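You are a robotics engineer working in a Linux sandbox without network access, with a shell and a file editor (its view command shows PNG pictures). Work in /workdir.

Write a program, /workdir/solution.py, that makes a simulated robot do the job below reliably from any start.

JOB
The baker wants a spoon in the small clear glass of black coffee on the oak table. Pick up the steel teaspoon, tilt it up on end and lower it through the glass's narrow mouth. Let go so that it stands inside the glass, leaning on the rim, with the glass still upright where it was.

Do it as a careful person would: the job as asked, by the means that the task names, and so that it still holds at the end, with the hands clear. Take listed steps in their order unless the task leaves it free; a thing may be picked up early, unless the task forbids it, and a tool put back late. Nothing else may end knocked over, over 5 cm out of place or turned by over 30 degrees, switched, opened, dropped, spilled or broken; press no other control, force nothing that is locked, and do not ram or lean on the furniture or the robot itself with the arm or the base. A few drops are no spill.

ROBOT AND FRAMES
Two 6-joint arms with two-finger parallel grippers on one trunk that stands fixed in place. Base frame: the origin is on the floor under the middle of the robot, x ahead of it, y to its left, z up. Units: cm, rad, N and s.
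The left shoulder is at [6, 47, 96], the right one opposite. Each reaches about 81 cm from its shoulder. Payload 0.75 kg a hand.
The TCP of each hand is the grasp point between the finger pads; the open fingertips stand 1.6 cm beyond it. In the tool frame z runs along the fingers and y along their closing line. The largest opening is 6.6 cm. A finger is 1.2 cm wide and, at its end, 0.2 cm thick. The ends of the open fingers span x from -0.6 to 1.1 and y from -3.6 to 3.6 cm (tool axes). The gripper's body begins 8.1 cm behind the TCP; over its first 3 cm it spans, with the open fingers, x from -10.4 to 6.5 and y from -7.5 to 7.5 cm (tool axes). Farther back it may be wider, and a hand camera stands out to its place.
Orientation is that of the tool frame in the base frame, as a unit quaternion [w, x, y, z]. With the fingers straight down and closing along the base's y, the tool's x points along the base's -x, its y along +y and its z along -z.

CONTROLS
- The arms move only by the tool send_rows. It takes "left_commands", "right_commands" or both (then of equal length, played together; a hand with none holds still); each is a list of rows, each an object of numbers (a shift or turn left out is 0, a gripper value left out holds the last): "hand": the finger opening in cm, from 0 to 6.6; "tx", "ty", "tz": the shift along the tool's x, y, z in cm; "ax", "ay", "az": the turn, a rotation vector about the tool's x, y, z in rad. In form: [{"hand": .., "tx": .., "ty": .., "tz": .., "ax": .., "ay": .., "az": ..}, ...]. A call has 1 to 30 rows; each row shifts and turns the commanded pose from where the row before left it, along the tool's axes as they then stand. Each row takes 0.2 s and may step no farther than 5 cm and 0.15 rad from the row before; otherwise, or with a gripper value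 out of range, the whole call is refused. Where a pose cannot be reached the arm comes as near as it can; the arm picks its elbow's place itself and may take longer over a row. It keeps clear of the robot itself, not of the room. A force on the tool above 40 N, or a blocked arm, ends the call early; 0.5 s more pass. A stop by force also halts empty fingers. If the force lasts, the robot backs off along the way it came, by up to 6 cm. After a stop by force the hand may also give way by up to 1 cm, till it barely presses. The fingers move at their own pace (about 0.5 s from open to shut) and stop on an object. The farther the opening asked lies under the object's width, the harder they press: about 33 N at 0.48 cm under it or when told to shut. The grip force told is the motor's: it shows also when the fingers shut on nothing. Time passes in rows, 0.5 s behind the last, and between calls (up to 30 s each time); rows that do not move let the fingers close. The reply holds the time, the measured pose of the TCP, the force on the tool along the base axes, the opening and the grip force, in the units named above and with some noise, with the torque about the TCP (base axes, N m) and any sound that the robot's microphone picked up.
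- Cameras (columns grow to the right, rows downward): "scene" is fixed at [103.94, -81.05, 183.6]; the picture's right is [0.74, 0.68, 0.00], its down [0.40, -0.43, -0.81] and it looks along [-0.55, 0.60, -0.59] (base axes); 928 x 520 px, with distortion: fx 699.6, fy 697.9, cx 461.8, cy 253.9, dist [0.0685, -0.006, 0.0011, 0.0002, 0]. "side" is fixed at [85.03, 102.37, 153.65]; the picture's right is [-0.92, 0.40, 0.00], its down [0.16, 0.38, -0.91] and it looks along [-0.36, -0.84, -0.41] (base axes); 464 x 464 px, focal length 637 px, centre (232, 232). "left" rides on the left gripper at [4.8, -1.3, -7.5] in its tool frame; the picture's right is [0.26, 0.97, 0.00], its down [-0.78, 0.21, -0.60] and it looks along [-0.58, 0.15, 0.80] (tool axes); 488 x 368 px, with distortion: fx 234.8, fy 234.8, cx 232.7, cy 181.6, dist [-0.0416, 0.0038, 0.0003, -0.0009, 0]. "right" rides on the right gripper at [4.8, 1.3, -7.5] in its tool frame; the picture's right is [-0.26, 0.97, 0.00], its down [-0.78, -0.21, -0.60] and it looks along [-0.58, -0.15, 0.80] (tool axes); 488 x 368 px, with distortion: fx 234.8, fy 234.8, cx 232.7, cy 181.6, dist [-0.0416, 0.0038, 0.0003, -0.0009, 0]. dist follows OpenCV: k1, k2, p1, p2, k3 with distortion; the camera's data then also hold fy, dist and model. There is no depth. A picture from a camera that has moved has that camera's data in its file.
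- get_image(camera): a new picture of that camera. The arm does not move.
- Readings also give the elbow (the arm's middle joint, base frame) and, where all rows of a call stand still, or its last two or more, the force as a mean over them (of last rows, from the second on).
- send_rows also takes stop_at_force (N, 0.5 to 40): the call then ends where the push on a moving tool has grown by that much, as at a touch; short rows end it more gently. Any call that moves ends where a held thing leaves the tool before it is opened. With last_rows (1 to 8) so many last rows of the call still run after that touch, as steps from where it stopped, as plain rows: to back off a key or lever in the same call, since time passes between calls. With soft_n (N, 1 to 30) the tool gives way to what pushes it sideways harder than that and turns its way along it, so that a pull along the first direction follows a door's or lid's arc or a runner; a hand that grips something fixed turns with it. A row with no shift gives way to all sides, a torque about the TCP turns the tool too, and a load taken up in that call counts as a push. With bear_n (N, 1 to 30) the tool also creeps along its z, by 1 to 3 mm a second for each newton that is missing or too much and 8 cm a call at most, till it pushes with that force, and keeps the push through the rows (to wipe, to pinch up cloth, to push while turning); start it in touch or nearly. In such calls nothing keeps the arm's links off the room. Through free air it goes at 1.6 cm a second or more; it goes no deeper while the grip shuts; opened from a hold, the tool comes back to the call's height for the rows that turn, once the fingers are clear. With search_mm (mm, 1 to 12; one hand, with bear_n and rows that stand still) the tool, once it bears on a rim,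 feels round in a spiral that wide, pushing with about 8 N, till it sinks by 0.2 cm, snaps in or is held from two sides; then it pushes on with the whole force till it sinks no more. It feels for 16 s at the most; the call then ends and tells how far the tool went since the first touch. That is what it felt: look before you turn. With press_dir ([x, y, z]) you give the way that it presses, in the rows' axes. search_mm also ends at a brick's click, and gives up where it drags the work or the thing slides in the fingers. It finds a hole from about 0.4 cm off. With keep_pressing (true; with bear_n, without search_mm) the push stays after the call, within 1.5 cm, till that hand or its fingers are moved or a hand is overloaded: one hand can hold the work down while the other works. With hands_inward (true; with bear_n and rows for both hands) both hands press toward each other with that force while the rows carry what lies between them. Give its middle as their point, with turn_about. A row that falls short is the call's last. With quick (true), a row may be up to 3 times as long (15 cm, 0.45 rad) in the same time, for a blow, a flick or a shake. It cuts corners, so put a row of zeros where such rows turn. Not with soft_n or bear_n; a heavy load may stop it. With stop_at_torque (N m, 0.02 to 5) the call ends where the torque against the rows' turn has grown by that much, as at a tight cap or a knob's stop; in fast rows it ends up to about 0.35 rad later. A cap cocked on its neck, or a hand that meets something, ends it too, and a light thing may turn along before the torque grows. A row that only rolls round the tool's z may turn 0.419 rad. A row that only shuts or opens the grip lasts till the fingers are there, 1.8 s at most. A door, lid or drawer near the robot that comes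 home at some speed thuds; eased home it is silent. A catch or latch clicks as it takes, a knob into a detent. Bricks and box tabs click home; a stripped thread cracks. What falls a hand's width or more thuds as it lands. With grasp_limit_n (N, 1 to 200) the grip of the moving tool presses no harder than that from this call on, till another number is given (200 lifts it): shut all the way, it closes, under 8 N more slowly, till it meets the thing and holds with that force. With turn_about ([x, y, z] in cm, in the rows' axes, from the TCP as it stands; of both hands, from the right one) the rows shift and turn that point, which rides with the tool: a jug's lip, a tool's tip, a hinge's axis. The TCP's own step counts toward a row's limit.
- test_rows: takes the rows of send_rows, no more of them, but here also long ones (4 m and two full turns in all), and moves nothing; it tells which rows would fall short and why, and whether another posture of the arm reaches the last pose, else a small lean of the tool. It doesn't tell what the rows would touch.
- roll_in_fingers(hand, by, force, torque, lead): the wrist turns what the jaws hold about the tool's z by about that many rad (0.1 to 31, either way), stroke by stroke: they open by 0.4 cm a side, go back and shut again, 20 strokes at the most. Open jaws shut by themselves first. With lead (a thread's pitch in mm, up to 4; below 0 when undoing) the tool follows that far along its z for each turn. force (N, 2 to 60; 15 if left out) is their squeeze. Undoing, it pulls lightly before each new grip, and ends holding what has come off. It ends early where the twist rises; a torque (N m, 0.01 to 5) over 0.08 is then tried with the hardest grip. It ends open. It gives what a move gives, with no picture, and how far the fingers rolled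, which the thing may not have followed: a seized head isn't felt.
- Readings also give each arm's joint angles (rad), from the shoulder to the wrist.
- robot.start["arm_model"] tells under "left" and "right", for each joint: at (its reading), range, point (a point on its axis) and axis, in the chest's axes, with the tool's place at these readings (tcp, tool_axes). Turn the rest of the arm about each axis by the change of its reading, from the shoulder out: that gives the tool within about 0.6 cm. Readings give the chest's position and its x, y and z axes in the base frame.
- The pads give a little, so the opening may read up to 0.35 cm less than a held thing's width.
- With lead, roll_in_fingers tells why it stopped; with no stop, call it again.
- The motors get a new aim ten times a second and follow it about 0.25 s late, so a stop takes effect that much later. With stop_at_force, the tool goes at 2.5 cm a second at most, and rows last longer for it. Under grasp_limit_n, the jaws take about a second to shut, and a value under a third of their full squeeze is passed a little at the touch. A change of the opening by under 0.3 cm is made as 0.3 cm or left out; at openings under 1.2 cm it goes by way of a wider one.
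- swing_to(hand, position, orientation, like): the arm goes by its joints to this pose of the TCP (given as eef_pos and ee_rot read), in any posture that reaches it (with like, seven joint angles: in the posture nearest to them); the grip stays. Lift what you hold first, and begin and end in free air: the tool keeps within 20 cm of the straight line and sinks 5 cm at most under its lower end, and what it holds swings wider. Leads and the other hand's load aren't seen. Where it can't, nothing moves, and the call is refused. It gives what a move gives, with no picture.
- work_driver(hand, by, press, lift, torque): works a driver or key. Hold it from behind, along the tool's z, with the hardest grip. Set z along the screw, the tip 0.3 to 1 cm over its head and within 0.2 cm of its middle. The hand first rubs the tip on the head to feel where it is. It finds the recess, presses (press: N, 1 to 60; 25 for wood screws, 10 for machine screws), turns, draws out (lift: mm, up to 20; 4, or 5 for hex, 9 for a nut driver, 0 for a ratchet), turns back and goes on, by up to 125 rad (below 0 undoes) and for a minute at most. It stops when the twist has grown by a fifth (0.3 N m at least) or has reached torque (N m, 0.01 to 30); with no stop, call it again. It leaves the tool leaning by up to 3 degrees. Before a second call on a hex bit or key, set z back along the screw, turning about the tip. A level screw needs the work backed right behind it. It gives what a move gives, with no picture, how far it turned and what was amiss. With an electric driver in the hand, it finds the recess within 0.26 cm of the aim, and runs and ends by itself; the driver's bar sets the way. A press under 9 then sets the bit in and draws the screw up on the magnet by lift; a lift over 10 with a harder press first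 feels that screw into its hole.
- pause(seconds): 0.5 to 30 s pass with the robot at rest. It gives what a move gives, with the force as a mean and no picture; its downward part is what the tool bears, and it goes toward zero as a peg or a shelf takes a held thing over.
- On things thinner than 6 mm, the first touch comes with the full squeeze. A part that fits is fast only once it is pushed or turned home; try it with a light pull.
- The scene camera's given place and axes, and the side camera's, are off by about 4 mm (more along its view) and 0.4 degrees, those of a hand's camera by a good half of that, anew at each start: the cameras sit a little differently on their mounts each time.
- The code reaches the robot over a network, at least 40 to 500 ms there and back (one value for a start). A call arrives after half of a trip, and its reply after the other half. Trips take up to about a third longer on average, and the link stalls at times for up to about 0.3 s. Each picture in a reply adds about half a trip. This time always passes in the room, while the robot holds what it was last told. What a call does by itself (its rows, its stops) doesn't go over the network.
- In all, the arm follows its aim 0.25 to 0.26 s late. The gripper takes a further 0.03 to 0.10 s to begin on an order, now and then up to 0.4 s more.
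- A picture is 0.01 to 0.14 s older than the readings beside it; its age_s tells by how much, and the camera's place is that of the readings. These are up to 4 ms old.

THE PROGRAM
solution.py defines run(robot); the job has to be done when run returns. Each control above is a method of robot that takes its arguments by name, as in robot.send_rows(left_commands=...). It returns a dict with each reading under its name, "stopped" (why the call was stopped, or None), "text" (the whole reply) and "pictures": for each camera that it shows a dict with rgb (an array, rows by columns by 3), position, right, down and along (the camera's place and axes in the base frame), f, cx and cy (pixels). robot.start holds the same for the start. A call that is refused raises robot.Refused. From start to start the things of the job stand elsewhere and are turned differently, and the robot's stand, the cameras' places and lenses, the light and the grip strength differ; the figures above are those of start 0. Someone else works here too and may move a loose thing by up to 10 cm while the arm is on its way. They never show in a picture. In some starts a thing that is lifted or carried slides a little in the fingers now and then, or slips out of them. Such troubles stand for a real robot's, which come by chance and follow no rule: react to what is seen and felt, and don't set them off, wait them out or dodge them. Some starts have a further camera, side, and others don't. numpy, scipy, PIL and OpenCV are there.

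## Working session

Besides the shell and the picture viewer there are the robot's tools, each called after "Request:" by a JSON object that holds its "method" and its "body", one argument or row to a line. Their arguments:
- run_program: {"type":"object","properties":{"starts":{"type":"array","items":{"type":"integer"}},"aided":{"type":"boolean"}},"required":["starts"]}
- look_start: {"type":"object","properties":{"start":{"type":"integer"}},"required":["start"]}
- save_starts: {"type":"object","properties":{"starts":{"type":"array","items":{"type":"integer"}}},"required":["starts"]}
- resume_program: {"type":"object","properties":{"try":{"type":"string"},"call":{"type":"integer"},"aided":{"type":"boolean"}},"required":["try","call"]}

Start 0 reads:
time_s: 0.0
left_eef_pos: [29.91, 19.13, 117.28]
left_ee_rot: [-0.003, 0.001, 1.0, 0.003]
left_ft_force: [0.3, 0.7, -0.5]
left_wrist_torque: [-0.1, -0.04, 0.0]
left_finger_gap: 6.6
left_grasp_force: 0.1
left_joint angles: [0.862, 0.119, 0.0, 1.033, 0.0, 1.997, 0.86]
left_elbow: [12.2, 39.81, 125.09]
right_eef_pos: [30.05, -47.04, 115.84]
right_ee_rot: [-0.004, 0.001, 1.0, -0.001]
right_ft_force: [0.6, -0.5, -0.6]
right_wrist_torque: [-0.02, -0.03, 0.01]
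right_finger_gap: 6.6
right_grasp_force: 0.0
right_joint angles: [0.0, -0.335, 0.0, 1.583, -0.002, 1.902, 0.002]
right_elbow: [1.81, -46.99, 126.29]
chest position: [0.01, -0.0, 96.0]
chest axes: [[1.0, 0.0, 0.0], [0.0, 1.0, 0.0], [0.0, 0.0, 1.0]]
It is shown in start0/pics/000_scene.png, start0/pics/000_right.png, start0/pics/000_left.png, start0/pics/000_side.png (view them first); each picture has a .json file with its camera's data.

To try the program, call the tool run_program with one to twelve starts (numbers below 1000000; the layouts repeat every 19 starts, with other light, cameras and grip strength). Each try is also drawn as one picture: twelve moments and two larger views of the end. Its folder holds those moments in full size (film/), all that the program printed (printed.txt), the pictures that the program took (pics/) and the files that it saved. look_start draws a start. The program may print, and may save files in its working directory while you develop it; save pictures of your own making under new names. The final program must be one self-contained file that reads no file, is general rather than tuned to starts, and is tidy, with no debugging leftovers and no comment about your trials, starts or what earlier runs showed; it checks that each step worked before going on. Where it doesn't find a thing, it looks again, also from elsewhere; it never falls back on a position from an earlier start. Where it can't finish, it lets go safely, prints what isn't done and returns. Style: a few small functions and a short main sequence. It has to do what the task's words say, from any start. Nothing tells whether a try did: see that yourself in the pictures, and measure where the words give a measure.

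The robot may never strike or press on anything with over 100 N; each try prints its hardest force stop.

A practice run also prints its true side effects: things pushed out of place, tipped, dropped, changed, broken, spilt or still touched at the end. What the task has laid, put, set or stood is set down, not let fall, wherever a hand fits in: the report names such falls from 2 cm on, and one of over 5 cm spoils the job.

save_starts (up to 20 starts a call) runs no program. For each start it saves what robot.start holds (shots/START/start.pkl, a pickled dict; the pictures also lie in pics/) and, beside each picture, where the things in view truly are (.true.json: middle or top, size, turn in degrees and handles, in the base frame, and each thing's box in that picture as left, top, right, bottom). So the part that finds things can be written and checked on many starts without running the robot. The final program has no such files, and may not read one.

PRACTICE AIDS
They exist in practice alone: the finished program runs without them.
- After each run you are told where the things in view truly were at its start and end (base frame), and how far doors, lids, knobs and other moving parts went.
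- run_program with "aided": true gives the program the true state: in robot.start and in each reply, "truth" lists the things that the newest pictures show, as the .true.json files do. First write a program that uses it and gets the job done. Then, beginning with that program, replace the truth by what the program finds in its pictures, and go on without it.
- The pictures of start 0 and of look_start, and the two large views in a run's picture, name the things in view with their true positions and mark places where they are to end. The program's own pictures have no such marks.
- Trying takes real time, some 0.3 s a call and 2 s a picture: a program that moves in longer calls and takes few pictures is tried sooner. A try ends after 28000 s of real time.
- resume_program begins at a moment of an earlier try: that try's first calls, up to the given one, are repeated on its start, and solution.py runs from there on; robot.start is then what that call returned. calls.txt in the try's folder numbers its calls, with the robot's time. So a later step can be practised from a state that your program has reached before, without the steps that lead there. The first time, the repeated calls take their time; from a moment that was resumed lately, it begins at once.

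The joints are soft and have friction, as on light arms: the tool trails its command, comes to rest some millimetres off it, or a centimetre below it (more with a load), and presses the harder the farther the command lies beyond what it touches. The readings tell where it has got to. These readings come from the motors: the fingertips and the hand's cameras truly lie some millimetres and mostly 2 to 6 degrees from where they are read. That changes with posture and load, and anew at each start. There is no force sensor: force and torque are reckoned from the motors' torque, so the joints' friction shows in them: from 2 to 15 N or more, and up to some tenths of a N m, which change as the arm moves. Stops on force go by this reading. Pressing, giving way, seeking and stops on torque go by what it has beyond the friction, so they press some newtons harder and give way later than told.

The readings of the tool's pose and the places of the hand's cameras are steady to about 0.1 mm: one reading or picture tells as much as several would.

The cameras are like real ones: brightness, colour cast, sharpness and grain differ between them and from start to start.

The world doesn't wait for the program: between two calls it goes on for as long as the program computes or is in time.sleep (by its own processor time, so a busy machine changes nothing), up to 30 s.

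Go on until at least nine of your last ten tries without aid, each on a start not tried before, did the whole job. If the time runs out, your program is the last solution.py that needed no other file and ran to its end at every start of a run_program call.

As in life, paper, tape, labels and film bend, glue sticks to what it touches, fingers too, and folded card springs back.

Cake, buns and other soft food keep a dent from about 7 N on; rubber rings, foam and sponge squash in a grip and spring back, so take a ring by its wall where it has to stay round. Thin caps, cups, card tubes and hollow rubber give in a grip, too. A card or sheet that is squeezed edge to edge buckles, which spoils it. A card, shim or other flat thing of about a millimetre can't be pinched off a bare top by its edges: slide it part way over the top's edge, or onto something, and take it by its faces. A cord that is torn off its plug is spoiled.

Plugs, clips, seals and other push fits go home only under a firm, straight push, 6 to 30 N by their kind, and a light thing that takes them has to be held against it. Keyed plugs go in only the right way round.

```bash
cd /workdir; ls -laR . | head -60; cat start0/pics/*.json; nproc; free -g; python3 -c "import cv2, scipy, numpy; print(cv2.__version__, scipy.__version__, numpy.__version__)"
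```

```text
.:
total 16
drwxr-xr-x  4 agent agent 4096 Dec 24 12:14 .
drwxr-xr-x 22 root  root  4096 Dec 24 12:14 ..
drwxr-xr-x  2 agent agent 4096 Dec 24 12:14 pics
drwxr-xr-x  3 agent agent 4096 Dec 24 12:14 start0

./pics:
total 8
drwxr-xr-x 2 agent agent 4096 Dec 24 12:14 .
drwxr-xr-x 4 agent agent 4096 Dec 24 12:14 ..

./start0:
total 12
drwxr-xr-x 3 agent agent 4096 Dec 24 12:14 .
drwxr-xr-x 4 agent agent 4096 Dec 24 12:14 ..
drwxr-xr-x 2 agent agent 4096 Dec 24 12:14 pics

./start0/pics:
total 1436
drwxr-xr-x 2 agent agent   4096 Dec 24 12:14 .
drwxr-xr-x 3 agent agent   4096 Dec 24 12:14 ..
-rw-r--r-- 1 agent agent    272 Jan  1  1970 000_left.json
-rw-r--r-- 1 agent agent 258632 Jan  1  1970 000_left.png
-rw-r--r-- 1 agent agent    278 Jan  1  1970 000_right.json
-rw-r--r-- 1 agent agent 223028 Jan  1  1970 000_right.png
-rw-r--r-- 1 agent agent    273 Jan  1  1970 000_scene.json
-rw-r--r-- 1 agent agent 618877 Jan  1  1970 000_scene.png
-rw-r--r-- 1 agent agent    196 Jan  1  1970 000_side.json
-rw-r--r-- 1 agent agent 332533 Jan  1  1970 000_side.png
{"position": [25.2, 17.87, 124.75], "right": [-0.2551, 0.9669, 0.006], "down": [0.7789, 0.2018, 0.5938], "along": [0.5728, 0.1562, -0.8047], "f": 234.8, "cx": 232.7, "cy": 181.6, "fy": 234.8, "dist": [-0.0416, 0.0038, 0.0003, -0.0009, 0], "model": "radial", "age_s": 0.05}{"position": [25.37, -45.71, 123.42], "right": [0.2579, 0.9661, -0.0047], "down": [0.7797, -0.2052, 0.5916], "along": [0.5706, -0.1562, -0.8063], "f": 234.8, "cx": 232.7, "cy": 181.6, "fy": 234.8, "dist": [-0.0416, 0.0038, 0.0003, -0.0009, 0], "model": "radial", "age_s": 0.038}{"position": [103.94, -81.05, 183.6], "right": [0.7377, 0.6751, 0.0], "down": [0.3961, -0.4328, -0.8098], "along": [-0.5467, 0.5974, -0.5867], "f": 699.6, "cx": 461.8, "cy":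 253.9, "fy": 697.9, "dist": [0.0685, -0.006, 0.0011, 0.0002, 0], "model": "radial", "age_s": 0.049}{"position": [85.03, 102.37, 153.65], "right": [-0.9178, 0.397, 0.0], "down": [0.1624, 0.3756, -0.9124], "along": [-0.3622, -0.8375, -0.4092], "f": 637.4, "cx": 232.0, "cy": 232.0, "age_s": 0.065}2
               total        used        free      shared  buff/cache   available
Mem:               3           0           3           0           0           3
Swap:              0           0           0
4.12.0 1.16.1 2.3.5
```

View /workdir/start0/pics/000_scene.png

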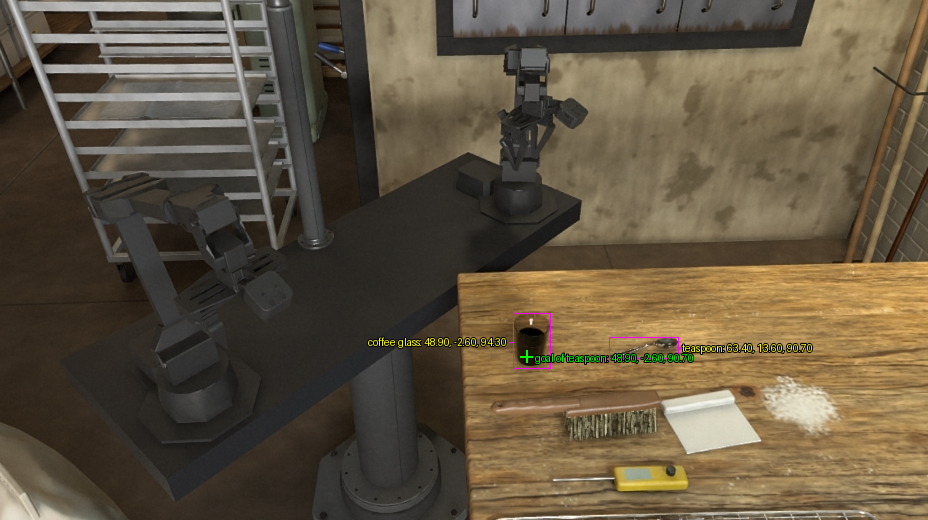

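View /workdir/start0/pics/000_right.png

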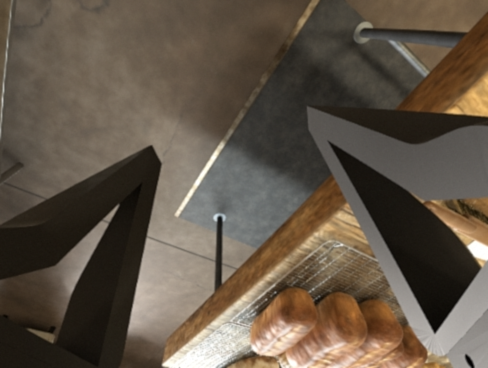

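View /workdir/start0/pics/000_left.png

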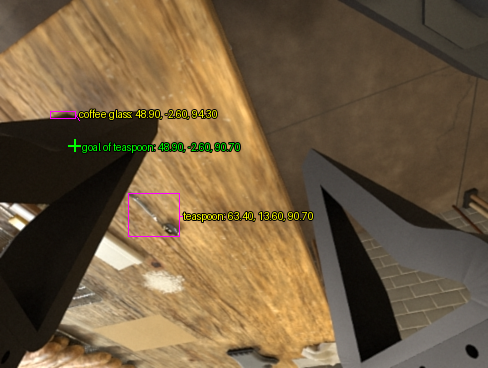

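View /workdir/start0/pics/000_side.png

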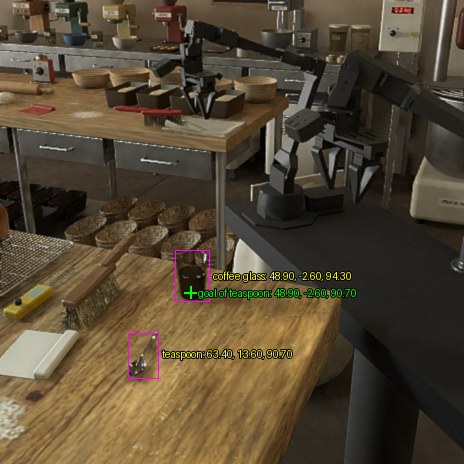

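Request:
{"method": "save_starts", "body": {
  "starts": [0,1,2,3,4,5,6,7,8,9,10,11,12,13,14,15,16,17,18,19]
}}

```text
shots/0: start.pkl, pics/000_scene.true.json, pics/000_right.true.json, pics/000_left.true.json, pics/000_side.true.json
shots/1: start.pkl, pics/000_scene.true.json, pics/000_right.true.json, pics/000_left.true.json, pics/000_side.true.json
shots/2: start.pkl, pics/000_scene.true.json, pics/000_right.true.json, pics/000_left.true.json, pics/000_side.true.json
shots/3: start.pkl, pics/000_scene.true.json, pics/000_right.true.json, pics/000_left.true.json, pics/000_side.true.json
shots/4: start.pkl, pics/000_scene.true.json, pics/000_right.true.json, pics/000_left.true.json, pics/000_side.true.json
shots/5: start.pkl, pics/000_scene.true.json, pics/000_right.true.json, pics/000_left.true.json, pics/000_side.true.json
shots/6: start.pkl, pics/000_scene.true.json, pics/000_right.true.json, pics/000_left.true.json, pics/000_side.true.json
shots/7: start.pkl, pics/000_scene.true.json, pics/000_right.true.json, pics/000_left.true.json, pics/000_side.true.json
shots/8: start.pkl, pics/000_scene.true.json, pics/000_right.true.json, pics/000_left.true.json, pics/000_side.true.json
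shots/9: start.pkl, pics/000_scene.true.json, pics/000_right.true.json, pics/000_left.true.json, pics/000_side.true.json
shots/10: start.pkl, pics/000_scene.true.json, pics/000_right.true.json, pics/000_left.true.json, pics/000_side.true.json
shots/11: start.pkl, pics/000_scene.true.json, pics/000_right.true.json, pics/000_left.true.json, pics/000_side.true.json
shots/12: start.pkl, pics/000_scene.true.json, pics/000_right.true.json, pics/000_left.true.json, pics/000_side.true.json
shots/13: start.pkl, pics/000_scene.true.json, pics/000_right.true.json, pics/000_left.true.json, pics/000_side.true.json
shots/14: start.pkl, pics/000_scene.true.json, pics/000_right.true.json, pics/000_left.true.json, pics/000_side.true.json
shots/15: start.pkl, pics/000_scene.true.json, pics/000_right.true.json, pics/000_left.true.json, pics/000_side.true.json
shots/16: start.pkl, pics/000_scene.true.json, pics/000_right.true.json, pics/000_left.true.json, pics/000_side.true.json
shots/17: start.pkl, pics/000_scene.true.json, pics/000_right.true.json, pics/000_left.true.json, pics/000_side.true.json
shots/18: start.pkl, pics/000_scene.true.json, pics/000_right.true.json, pics/000_left.true.json, pics/000_side.true.json
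shots/19: start.pkl, pics/000_scene.true.json, pics/000_right.true.json, pics/000_left.true.json, pics/000_side.true.json
```

```bash
cd /workdir; ls shots/0 shots/0/pics; cat shots/0/pics/*.true.json; python3 -c "
import pickle
d=pickle.load(open('shots/0/start.pkl','rb'))
for k,v in d.items():
    if k=='pictures':
        for c,p in v.items(): print(c,{a:(b if a!='rgb' else b.shape) for a,b in p.items()})
    else: print(k,':',v)
"
```

```text
shots/0:
pics
start.pkl

shots/0/pics:
000_left.json
000_left.png
000_left.true.json
000_right.json
000_right.png
000_right.true.json
000_scene.json
000_scene.png
000_scene.true.json
000_side.json
000_side.png
000_side.true.json
{"time_s": 0.0, "things": [{"name": "teaspoon", "centre": [63.4, 13.6, 90.7], "size": [14.0, 2.9, 1.4], "yaw": 57.0, "tilt": 0, "foot_top_z": [90.0, 91.4], "handles": [[62.3, 11.9, 90.7]], "box": [128, 193, 179, 236]}, {"name": "coffee glass", "centre": [48.9, -2.6, 94.3], "size": [6.6, 6.4, 8.5], "yaw": 52.0, "tilt": 0, "foot_top_z": [90.0, 98.5], "box": [50, 111, 75, 118]}]}{"time_s": 0.0, "things": [{"name": "teaspoon", "centre": [63.4, 13.6, 90.7], "size": [14.0, 2.9, 1.4], "yaw": 57.0, "tilt": 0, "foot_top_z": [90.0, 91.4], "handles": [[62.3, 11.9, 90.7]]}, {"name": "coffee glass", "centre": [48.9, -2.6, 94.3], "size": [6.6, 6.4, 8.5], "yaw": 52.0, "tilt": 0, "foot_top_z": [90.0, 98.5]}]}{"time_s": 0.0, "things": [{"name": "teaspoon", "centre": [63.4, 13.6, 90.7], "size": [14.0, 2.9, 1.4], "yaw": 57.0, "tilt": 0, "foot_top_z": [90.0, 91.4], "handles": [[62.3, 11.9, 90.7]], "box": [609, 337, 678, 358]}, {"name": "coffee glass", "centre": [48.9, -2.6, 94.3], "size": [6.6, 6.4, 8.5], "yaw": 52.0, "tilt": 0, "foot_top_z": [90.0, 98.5], "box": [513, 313, 550, 368]}]}{"time_s": 0.0, "things": [{"name":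 "teaspoon", "centre": [63.4, 13.6, 90.7], "size": [14.0, 2.9, 1.4], "yaw": 57.0, "tilt": 0, "foot_top_z": [90.0, 91.4], "handles": [[62.3, 11.9, 90.7]], "box": [128, 333, 158, 378]}, {"name": "coffee glass", "centre": [48.9, -2.6, 94.3], "size": [6.6, 6.4, 8.5], "yaw": 52.0, "tilt": 0, "foot_top_z": [90.0, 98.5], "box": [175, 250, 209, 301]}]}stopped : None
text : time_s: 0.0
left_eef_pos: [29.91, 19.13, 117.28]
left_ee_rot: [-0.003, 0.001, 1.0, 0.003]
left_ft_force: [0.3, 0.7, -0.5]
left_wrist_torque: [-0.1, -0.04, 0.0]
left_finger_gap: 6.6
left_grasp_force: 0.1
left_joint angles: [0.862, 0.119, 0.0, 1.033, 0.0, 1.997, 0.86]
left_elbow: [12.2, 39.81, 125.09]
right_eef_pos: [30.05, -47.04, 115.84]
right_ee_rot: [-0.004, 0.001, 1.0, -0.001]
right_ft_force: [0.6, -0.5, -0.6]
right_wrist_torque: [-0.02, -0.03, 0.01]
right_finger_gap: 6.6
right_grasp_force: 0.0
right_joint angles: [0.0, -0.335, 0.0, 1.583, -0.002, 1.902, 0.002]
right_elbow: [1.81, -46.99, 126.29]
chest position: [0.01, -0.0, 96.0]
chest axes: [[1.0, 0.0, 0.0], [0.0, 1.0, 0.0], [0.0, 0.0, 1.0]]
time_s : 0.0
left_eef_pos : [29.91, 19.13, 117.28]
left_ee_rot : [-0.003, 0.001, 1.0, 0.003]
left_ft_force : [0.3, 0.7, -0.5]
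left_wrist_torque : [-0.1, -0.04, 0.0]
left_finger_gap : 6.6
left_grasp_force : 0.1
left_joint angles : [0.862, 0.119, 0.0, 1.033, 0.0, 1.997, 0.86]
left_elbow : [12.2, 39.81, 125.09]
right_eef_pos : [30.05, -47.04, 115.84]
right_ee_rot : [-0.004, 0.001, 1.0, -0.001]
right_ft_force : [0.6, -0.5, -0.6]
right_wrist_torque : [-0.02, -0.03, 0.01]
right_finger_gap : 6.6
right_grasp_force : 0.0
right_joint angles : [0.0, -0.335, 0.0, 1.583, -0.002, 1.902, 0.002]
right_elbow : [1.81, -46.99, 126.29]
chest position : [0.01, -0.0, 96.0]
chest axes : [[1.0, 0.0, 0.0], [0.0, 1.0, 0.0], [0.0, 0.0, 1.0]]
scene {'position': array([103.94, -81.05, 183.6 ]), 'right': array([0.7377, 0.6751, 0.    ]), 'down': array([ 0.3961, -0.4328, -0.8098]), 'along': array([-0.5467,  0.5974, -0.5867]), 'f': 699.6, 'cx': 461.8, 'cy': 253.9, 'fy': 697.9, 'dist': array([ 0.0685, -0.006 ,  0.0011,  0.0002,  0.    ]), 'model': 'radial', 'age_s': 0.049, 'rgb': (520, 928, 3)}
right {'position': array([ 25.37, -45.71, 123.42]), 'right': array([ 0.2579,  0.9661, -0.0047]), 'down': array([ 0.7797, -0.2052,  0.5916]), 'along': array([ 0.5706, -0.1562, -0.8063]), 'f': 234.8, 'cx': 232.7, 'cy': 181.6, 'fy': 234.8, 'dist': array([-0.0416,  0.0038,  0.0003, -0.0009,  0.    ]), 'model': 'radial', 'age_s': 0.038, 'rgb': (368, 488, 3)}
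left {'position': array([ 25.2 ,  17.87, 124.75]), 'right': array([-0.2551,  0.9669,  0.006 ]), 'down': array([0.7789, 0.2018, 0.5938]), 'along': array([ 0.5728,  0.1562, -0.8047]), 'f': 234.8, 'cx': 232.7, 'cy': 181.6, 'fy': 234.8, 'dist': array([-0.0416,  0.0038,  0.0003, -0.0009,  0.    ]), 'model': 'radial', 'age_s': 0.05, 'rgb': (368, 488, 3)}
side {'position': array([ 85.03, 102.37, 153.65]), 'right': array([-0.9178,  0.397 ,  0.    ]), 'down': array([ 0.1624,  0.3756, -0.9124]), 'along': array([-0.3622, -0.8375, -0.4092]), 'f': 637.4, 'cx': 232.0, 'cy': 232.0, 'age_s': 0.065, 'rgb': (464, 464, 3)}
arm_model : {'left': {'at': [0.86149, 0.11903, 0.0, 1.03411, 0.0007, 1.99683, 0.85957], 'range': [[-3.05433, 3.05433], [-1.81514, 1.22173], [0.0, 0.0], [0.03491, 3.10669], [-3.05433, 3.05433], [-1.8326, 2.19911], [-3.05433, 3.05433]], 'point': [[6.0, 47.0, -4.8], [6.0, 47.0, 0.0], [6.0, 47.0, 0.0], [12.17, 39.81, 29.08], [24.08, 25.94, 37.19], [30.03, 19.0, 41.25], [29.97, 19.07, 30.78]], 'axis': [[0.0, 0.0, -1.0], [0.7588, 0.6513, 0.0], [0.0, 0.0, 0.0], [0.7588, 0.6513, 0.0], [-0.5953, 0.6936, -0.4057], [0.759, 0.6511, -0.0006], [0.0059, -0.0059, 1.0]], 'slides': [False, False, False, False, False, False, False], 'tcp': [29.92, 19.12, 21.28], 'tool_axes': [[-1.0, 0.0013, 0.0051], [0.0013, 1.0, 0.0059], [-0.0051, 0.0059, -1.0]]}, 'right': {'at': [0.0007, -0.33475, 0.0, 1.58284, -0.00209, 1.90189, 0.0014], 'range': [[-3.05433, 3.05433], [-1.81514, 1.22173], [0.0, 0.0], [0.03491, 3.10669], [-3.05433, 3.05433], [-1.8326, 2.19911], [-3.05433, 3.05433]], 'point': [[6.0, -47.0, -4.81], [6.0, -47.0, 0.0], [6.0, -47.0, 0.0], [1.77, -47.0, 30.29], [20.74, -46.99, 36.63], [30.22, -46.98, 39.8], [30.13, -47.0, 29.33]], 'axis': [[0.0, 0.0, 1.0], [-0.0007, 1.0, 0.0], [0.0, 0.0, 0.0],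 [-0.0007, 1.0, 0.0], [0.9484, 0.0007, 0.3171], [-0.0001, 1.0, -0.002], [-0.0083, -0.002, -1.0]], 'slides': [False, False, False, False, False, False, False], 'tcp': [30.06, -47.02, 19.83], 'tool_axes': [[-1.0, 0.0021, 0.0075], [0.0021, 1.0, -0.002], [-0.0075, -0.002, -1.0]]}}
```

```bash
cd /workdir; python3 -c "
import pickle,json,numpy as np
np.set_printoptions(precision=2,suppress=True)
for s in range(20):
    d=pickle.load(open(f'shots/{s}/start.pkl','rb'))
    t=json.load(open(f'shots/{s}/pics/000_scene.true.json'))['things']
    print(s,list(d['pictures']),d['left_eef_pos'],d['right_eef_pos'],d['chest position'],d['chest axes'][0],d['pictures']['scene']['position'],d['pictures']['scene']['f'])
    for x in t: print('    ',x)
"
python3 -c "
from PIL import Image
for k in range(4):
    im=Image.new('RGB',(928*2,520*3))
    for i in range(6):
        s=k*6+i
        if s<20: im.paste(Image.open(f'shots/{s}/pics/000_scene.png'),((i%2)*928,(i//2)*520))
    im.save(f'/tmp/m{k}.png')
"
```

```text
0 ['scene', 'right', 'left', 'side'] [29.91, 19.13, 117.28] [30.05, -47.04, 115.84] [0.01, -0.0, 96.0] [1.0, 0.0, 0.0] [103.94 -81.05 183.6 ] 699.6
     {'name': 'teaspoon', 'centre': [63.4, 13.6, 90.7], 'size': [14.0, 2.9, 1.4], 'yaw': 57.0, 'tilt': 0, 'foot_top_z': [90.0, 91.4], 'handles': [[62.3, 11.9, 90.7]], 'box': [609, 337, 678, 358]}
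     {'name': 'coffee glass', 'centre': [48.9, -2.6, 94.3], 'size': [6.6, 6.4, 8.5], 'yaw': 52.0, 'tilt': 0, 'foot_top_z': [90.0, 98.5], 'box': [513, 313, 550, 368]}
1 ['scene', 'right', 'left', 'side'] [30.0, 18.86, 117.18] [30.05, -46.99, 115.84] [-0.01, -0.01, 96.02] [1.0, 0.0, 0.0] [ 70.16 -64.28 168.65] 699.6
     {'name': 'teaspoon', 'centre': [57.7, 18.1, 90.7], 'size': [14.0, 2.9, 1.4], 'yaw': 70.0, 'tilt': 0, 'foot_top_z': [90.0, 91.4], 'handles': [[57.0, 16.3, 90.7]], 'box': [648, 270, 713, 316]}
     {'name': 'coffee glass', 'centre': [58.8, -0.6, 94.3], 'size': [6.6, 6.4, 8.5], 'yaw': -58.0, 'tilt': 0, 'foot_top_z': [90.0, 98.5], 'box': [622, 321, 679, 396]}
2 ['scene', 'right', 'left', 'side'] [25.98, 12.95, 117.23] [27.53, -9.21, 117.09] [-0.02, -0.01, 96.01] [1.0, -0.0002, 0.0] [ 86.21 -44.04 149.16] 699.6
     {'name': 'teaspoon', 'centre': [63.3, 13.9, 90.7], 'size': [14.0, 2.9, 1.4], 'yaw': 129.0, 'tilt': 0, 'foot_top_z': [90.0, 91.4], 'handles': [[64.5, 12.4, 90.7]], 'box': [624, 355, 659, 449]}
     {'name': 'coffee glass', 'centre': [61.2, 2.2, 94.3], 'size': [6.6, 6.4, 8.5], 'yaw': -87.0, 'tilt': 0, 'foot_top_z': [90.0, 98.5], 'box': [544, 373, 610, 473]}
3 ['scene', 'right', 'left', 'side'] [27.68, 22.19, 117.22] [30.06, -46.99, 115.83] [0.01, -0.01, 95.99] [1.0, 0.0, 0.0] [112.4    1.32 162.09] 699.6
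     {'name': 'teaspoon', 'centre': [58.1, 23.5, 90.7], 'size': [14.0, 2.9, 1.4], 'yaw': 159.0, 'tilt': 0, 'foot_top_z': [90.0, 91.4], 'handles': [[59.9, 22.8, 90.7]], 'box': [669, 392, 710, 486]}
     {'name': 'coffee glass', 'centre': [60.4, -1.1, 94.3], 'size': [6.6, 6.4, 8.5], 'yaw': -77.0, 'tilt': 0, 'foot_top_z': [90.0, 98.5], 'box': [454, 371, 512, 456]}
4 ['scene', 'right', 'left', 'side'] [30.43, 18.18, 117.18] [27.57, -9.13, 117.12] [0.0, 0.0, 96.01] [1.0, -0.0002, 0.0] [ 72.23  46.36 170.31] 557.3
     {'name': 'teaspoon', 'centre': [59.3, 17.2, 90.7], 'size': [14.0, 2.9, 1.4], 'yaw': 23.0, 'tilt': 0, 'foot_top_z': [90.0, 91.4], 'handles': [[57.6, 16.4, 90.7]], 'box': [393, 373, 451, 452]}
     {'name': 'coffee glass', 'centre': [56.9, -4.9, 94.3], 'size': [6.6, 6.4, 8.5], 'yaw': -86.0, 'tilt': 0, 'foot_top_z': [90.0, 98.5], 'box': [339, 255, 382, 314]}
5 ['scene', 'right', 'left', 'side'] [27.48, 22.4, 117.26] [30.05, -46.98, 115.84] [0.0, -0.0, 96.02] [1.0, 0.0, 0.0] [ 83.96  69.39 206.46] 667.1
     {'name': 'teaspoon', 'centre': [53.2, 30.2, 90.7], 'size': [14.0, 2.9, 1.4], 'yaw': -134.0, 'tilt': 0, 'foot_top_z': [90.0, 91.4], 'handles': [[54.6, 31.6, 90.7]], 'box': [466, 384, 485, 458]}
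     {'name': 'coffee glass', 'centre': [54.1, -3.0, 94.3], 'size': [6.6, 6.4, 8.5], 'yaw': 67.0, 'tilt': 0, 'foot_top_z': [90.0, 98.5], 'box': [354, 264, 388, 310]}
6 ['scene', 'right', 'left', 'side'] [30.31, 18.35, 117.17] [30.05, -47.02, 115.84] [0.0, 0.01, 96.0] [1.0, 0.0, 0.0] [ 74.64  47.81 170.73] 524.1
     {'name': 'teaspoon', 'centre': [56.3, 22.1, 90.7], 'size': [14.0, 2.9, 1.4], 'yaw': -30.0, 'tilt': 0, 'foot_top_z': [90.0, 91.4], 'handles': [[54.6, 23.0, 90.7]], 'box': [403, 430, 495, 453]}
     {'name': 'coffee glass', 'centre': [49.4, 1.7, 94.3], 'size': [6.6, 6.4, 8.5], 'yaw': 97.0, 'tilt': 0, 'foot_top_z': [90.0, 98.5], 'box': [387, 284, 427, 340]}
7 ['scene', 'right', 'left', 'side'] [28.23, 21.43, 117.27] [30.05, -47.0, 115.87] [0.0, 0.01, 96.0] [1.0, 0.0, 0.0] [ 75.53  40.45 179.52] 511.8
     {'name': 'teaspoon', 'centre': [62.4, 20.2, 90.7], 'size': [14.0, 2.9, 1.4], 'yaw': -59.0, 'tilt': 0, 'foot_top_z': [90.0, 91.4], 'handles': [[61.4, 21.9, 90.7]], 'box': [389, 422, 470, 453]}
     {'name': 'coffee glass', 'centre': [56.4, -0.1, 94.3], 'size': [6.6, 6.4, 8.5], 'yaw': 40.0, 'tilt': 0, 'foot_top_z': [90.0, 98.5], 'box': [355, 301, 395, 350]}
8 ['scene', 'right', 'left', 'side'] [25.29, 14.26, 117.29] [30.05, -46.99, 115.82] [0.0, 0.0, 96.02] [1.0, 0.0, 0.0] [105.61  -9.11 208.26] 699.6
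     {'name': 'teaspoon', 'centre': [57.6, 12.7, 90.7], 'size': [14.0, 2.9, 1.4], 'yaw': 134.0, 'tilt': 0, 'foot_top_z': [90.0, 91.4], 'handles': [[59.0, 11.3, 90.7]], 'box': [579, 368, 638, 421]}
     {'name': 'coffee glass', 'centre': [44.9, 0.5, 94.3], 'size': [6.6, 6.4, 8.5], 'yaw': 106.0, 'tilt': 0, 'foot_top_z': [90.0, 98.5], 'box': [525, 288, 562, 339]}
9 ['scene', 'right', 'left', 'side'] [25.82, 13.31, 117.22] [30.06, -47.01, 115.81] [0.01, -0.0, 96.01] [1.0, 0.0, 0.0] [100.87 -42.19 159.33] 699.6
     {'name': 'teaspoon', 'centre': [61.6, 15.1, 90.7], 'size': [14.0, 2.9, 1.4], 'yaw': -31.0, 'tilt': 0, 'foot_top_z': [90.0, 91.4], 'handles': [[59.9, 16.1, 90.7]], 'box': [711, 366, 749, 449]}
     {'name': 'coffee glass', 'centre': [54.0, 2.8, 94.3], 'size': [6.6, 6.4, 8.5], 'yaw': 12.0, 'tilt': 0, 'foot_top_z': [90.0, 98.5], 'box': [589, 332, 647, 414]}
10 ['scene', 'right', 'left', 'side'] [30.52, 18.11, 117.23] [30.08, -47.05, 115.81] [-0.0, 0.02, 96.01] [1.0, 0.0, 0.0] [124.89 -33.03 194.29] 699.6
     {'name': 'teaspoon', 'centre': [55.7, 19.7, 90.7], 'size': [14.0, 2.9, 1.4], 'yaw': 85.0, 'tilt': 0, 'foot_top_z': [90.0, 91.4], 'handles': [[55.6, 17.7, 90.7]], 'box': [607, 349, 682, 368]}
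     {'name': 'coffee glass', 'centre': [57.1, 0.4, 94.3], 'size': [6.6, 6.4, 8.5], 'yaw': -124.0, 'tilt': 0, 'foot_top_z': [90.0, 98.5], 'box': [532, 344, 572, 401]}
11 ['scene', 'right', 'left', 'side'] [27.4, 22.51, 117.28] [30.05, -46.96, 115.77] [0.0, 0.0, 96.0] [1.0, 0.0, 0.0] [ 94.82  44.22 208.92] 699.6
     {'name': 'teaspoon', 'centre': [55.7, 23.2, 90.7], 'size': [14.0, 2.9, 1.4], 'yaw': -37.0, 'tilt': 0, 'foot_top_z': [90.0, 91.4], 'handles': [[54.2, 24.3, 90.7]], 'box': [468, 414, 547, 440]}
     {'name': 'coffee glass', 'centre': [57.5, 4.2, 94.3], 'size': [6.6, 6.4, 8.5], 'yaw': -107.0, 'tilt': 0, 'foot_top_z': [90.0, 98.5], 'box': [396, 333, 435, 385]}
12 ['scene', 'right', 'left', 'side'] [29.34, 19.82, 117.24] [30.02, -47.04, 115.79] [-0.01, -0.02, 95.99] [1.0, 0.0, 0.0] [ 96.15 -29.67 174.  ] 699.6
     {'name': 'teaspoon', 'centre': [59.6, 16.5, 90.7], 'size': [14.0, 2.9, 1.4], 'yaw': -146.0, 'tilt': 0, 'foot_top_z': [90.0, 91.4], 'handles': [[61.2, 17.6, 90.7]], 'box': [663, 393, 765, 461]}
     {'name': 'coffee glass', 'centre': [49.9, -0.9, 94.3], 'size': [6.6, 6.4, 8.5], 'yaw': 15.0, 'tilt': 0, 'foot_top_z': [90.0, 98.5], 'box': [539, 345, 591, 418]}
13 ['scene', 'right', 'left', 'side'] [29.64, 19.51, 117.3] [30.06, -47.0, 115.85] [-0.01, 0.01, 96.01] [1.0, 0.0, 0.0] [117.21 -76.64 174.39] 699.6
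     {'name': 'teaspoon', 'centre': [59.3, 21.0, 90.7], 'size': [14.0, 2.9, 1.4], 'yaw': 161.0, 'tilt': 0, 'foot_top_z': [90.0, 91.4], 'handles': [[61.2, 20.4, 90.7]], 'box': [638, 324, 684, 372]}
     {'name': 'coffee glass', 'centre': [49.4, 6.5, 94.3], 'size': [6.6, 6.4, 8.5], 'yaw': 128.0, 'tilt': 0, 'foot_top_z': [90.0, 98.5], 'box': [554, 308, 591, 363]}
14 ['scene', 'right', 'left', 'side'] [25.36, 14.12, 117.22] [26.57, -11.6, 117.16] [0.0, 0.01, 96.0] [1.0, -0.0002, 0.0] [ 84.55   1.48 169.17] 699.6
     {'name': 'teaspoon', 'centre': [50.2, 9.9, 90.7], 'size': [14.0, 2.9, 1.4], 'yaw': -141.0, 'tilt': 0, 'foot_top_z': [90.0, 91.4], 'handles': [[51.7, 11.1, 90.7]], 'box': [491, 385, 577, 479]}
     {'name': 'coffee glass', 'centre': [55.1, -6.0, 94.3], 'size': [6.6, 6.4, 8.5], 'yaw': -153.0, 'tilt': 0, 'foot_top_z': [90.0, 98.5], 'box': [357, 415, 421, 498]}
15 ['scene', 'right', 'left', 'side'] [21.7, 68.92, 116.34] [30.07, -46.96, 115.91] [-0.0, -0.0, 96.0] [1.0, 0.0, 0.0] [103.66   4.15 178.62] 611.6
     {'name': 'teaspoon', 'centre': [62.8, 20.2, 90.7], 'size': [14.0, 2.9, 1.4], 'yaw': -47.0, 'tilt': 0, 'foot_top_z': [90.0, 91.4], 'handles': [[61.5, 21.6, 90.7]], 'box': [518, 391, 578, 453]}
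     {'name': 'coffee glass', 'centre': [47.3, 4.2, 94.3], 'size': [6.6, 6.4, 8.5], 'yaw': 159.0, 'tilt': 0, 'foot_top_z': [90.0, 98.5], 'box': [420, 294, 461, 353]}
16 ['scene', 'right', 'left', 'side'] [29.5, 19.77, 117.22] [30.06, -47.02, 115.82] [-0.0, -0.0, 96.0] [1.0, 0.0, 0.0] [ 65.46  60.06 155.06] 562.9
     {'name': 'teaspoon', 'centre': [47.6, 20.2, 90.7], 'size': [14.0, 2.9, 1.4], 'yaw': -32.0, 'tilt': 0, 'foot_top_z': [90.0, 91.4], 'handles': [[45.9, 21.2, 90.7]], 'box': [422, 402, 527, 432]}
     {'name': 'coffee glass', 'centre': [62.3, 6.2, 94.3], 'size': [6.6, 6.4, 8.5], 'yaw': 160.0, 'tilt': 0, 'foot_top_z': [90.0, 98.5], 'box': [308, 317, 361, 389]}
17 ['scene', 'right', 'left', 'side'] [28.97, 20.46, 117.28] [30.07, -47.03, 115.81] [0.02, -0.0, 96.0] [1.0, 0.0, 0.0] [ 76.38 -95.34 186.45] 699.6
     {'name': 'teaspoon', 'centre': [59.0, 23.2, 90.7], 'size': [14.0, 2.9, 1.4], 'yaw': 110.0, 'tilt': 0, 'foot_top_z': [90.0, 91.4], 'handles': [[59.6, 21.4, 90.7]], 'box': [599, 246, 614, 291]}
     {'name': 'coffee glass', 'centre': [56.5, -1.2, 94.3], 'size': [6.6, 6.4, 8.5], 'yaw': -131.0, 'tilt': 0, 'foot_top_z': [90.0, 98.5], 'box': [548, 298, 585, 351]}
18 ['scene', 'right', 'left', 'side'] [29.73, 19.33, 117.21] [30.04, -47.01, 115.77] [0.01, -0.01, 96.01] [1.0, 0.0, 0.0] [ 81.77 -66.94 153.01] 699.6
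     {'name': 'teaspoon', 'centre': [53.8, 14.1, 90.7], 'size': [14.0, 2.9, 1.4], 'yaw': 51.0, 'tilt': 0, 'foot_top_z': [90.0, 91.4], 'handles': [[52.6, 12.6, 90.7]], 'box': [625, 357, 720, 380]}
     {'name': 'coffee glass', 'centre': [61.9, 7.3, 94.3], 'size': [6.6, 6.4, 8.5], 'yaw': 111.0, 'tilt': 0, 'foot_top_z': [90.0, 98.5], 'box': [687, 354, 749, 437]}
19 ['scene', 'right', 'left', 'side'] [25.3, 14.29, 117.27] [27.12, -10.4, 117.15] [-0.01, -0.0, 96.0] [1.0, -0.0002, 0.0] [106.96  82.58 167.5 ] 699.6
     {'name': 'teaspoon', 'centre': [63.4, 13.6, 90.7], 'size': [14.0, 2.9, 1.4], 'yaw': 57.0, 'tilt': 0, 'foot_top_z': [90.0, 91.4], 'handles': [[62.3, 11.9, 90.7]], 'box': [370, 367, 390, 427]}
     {'name': 'coffee glass', 'centre': [48.9, -2.6, 94.3], 'size': [6.6, 6.4, 8.5], 'yaw': 52.0, 'tilt': 0, 'foot_top_z': [90.0, 98.5], 'box': [370, 265, 408, 321]}
     {'name': 'flour brush', 'centre': [64.4, -10.6, 93.9], 'size': [28.4, 3.6, 7.8], 'yaw': 50.0, 'tilt': 0, 'foot_top_z': [90.0, 97.8], 'handles': [[58.9, -17.1, 96.3]], 'box': [264, 252, 308, 362]}
```

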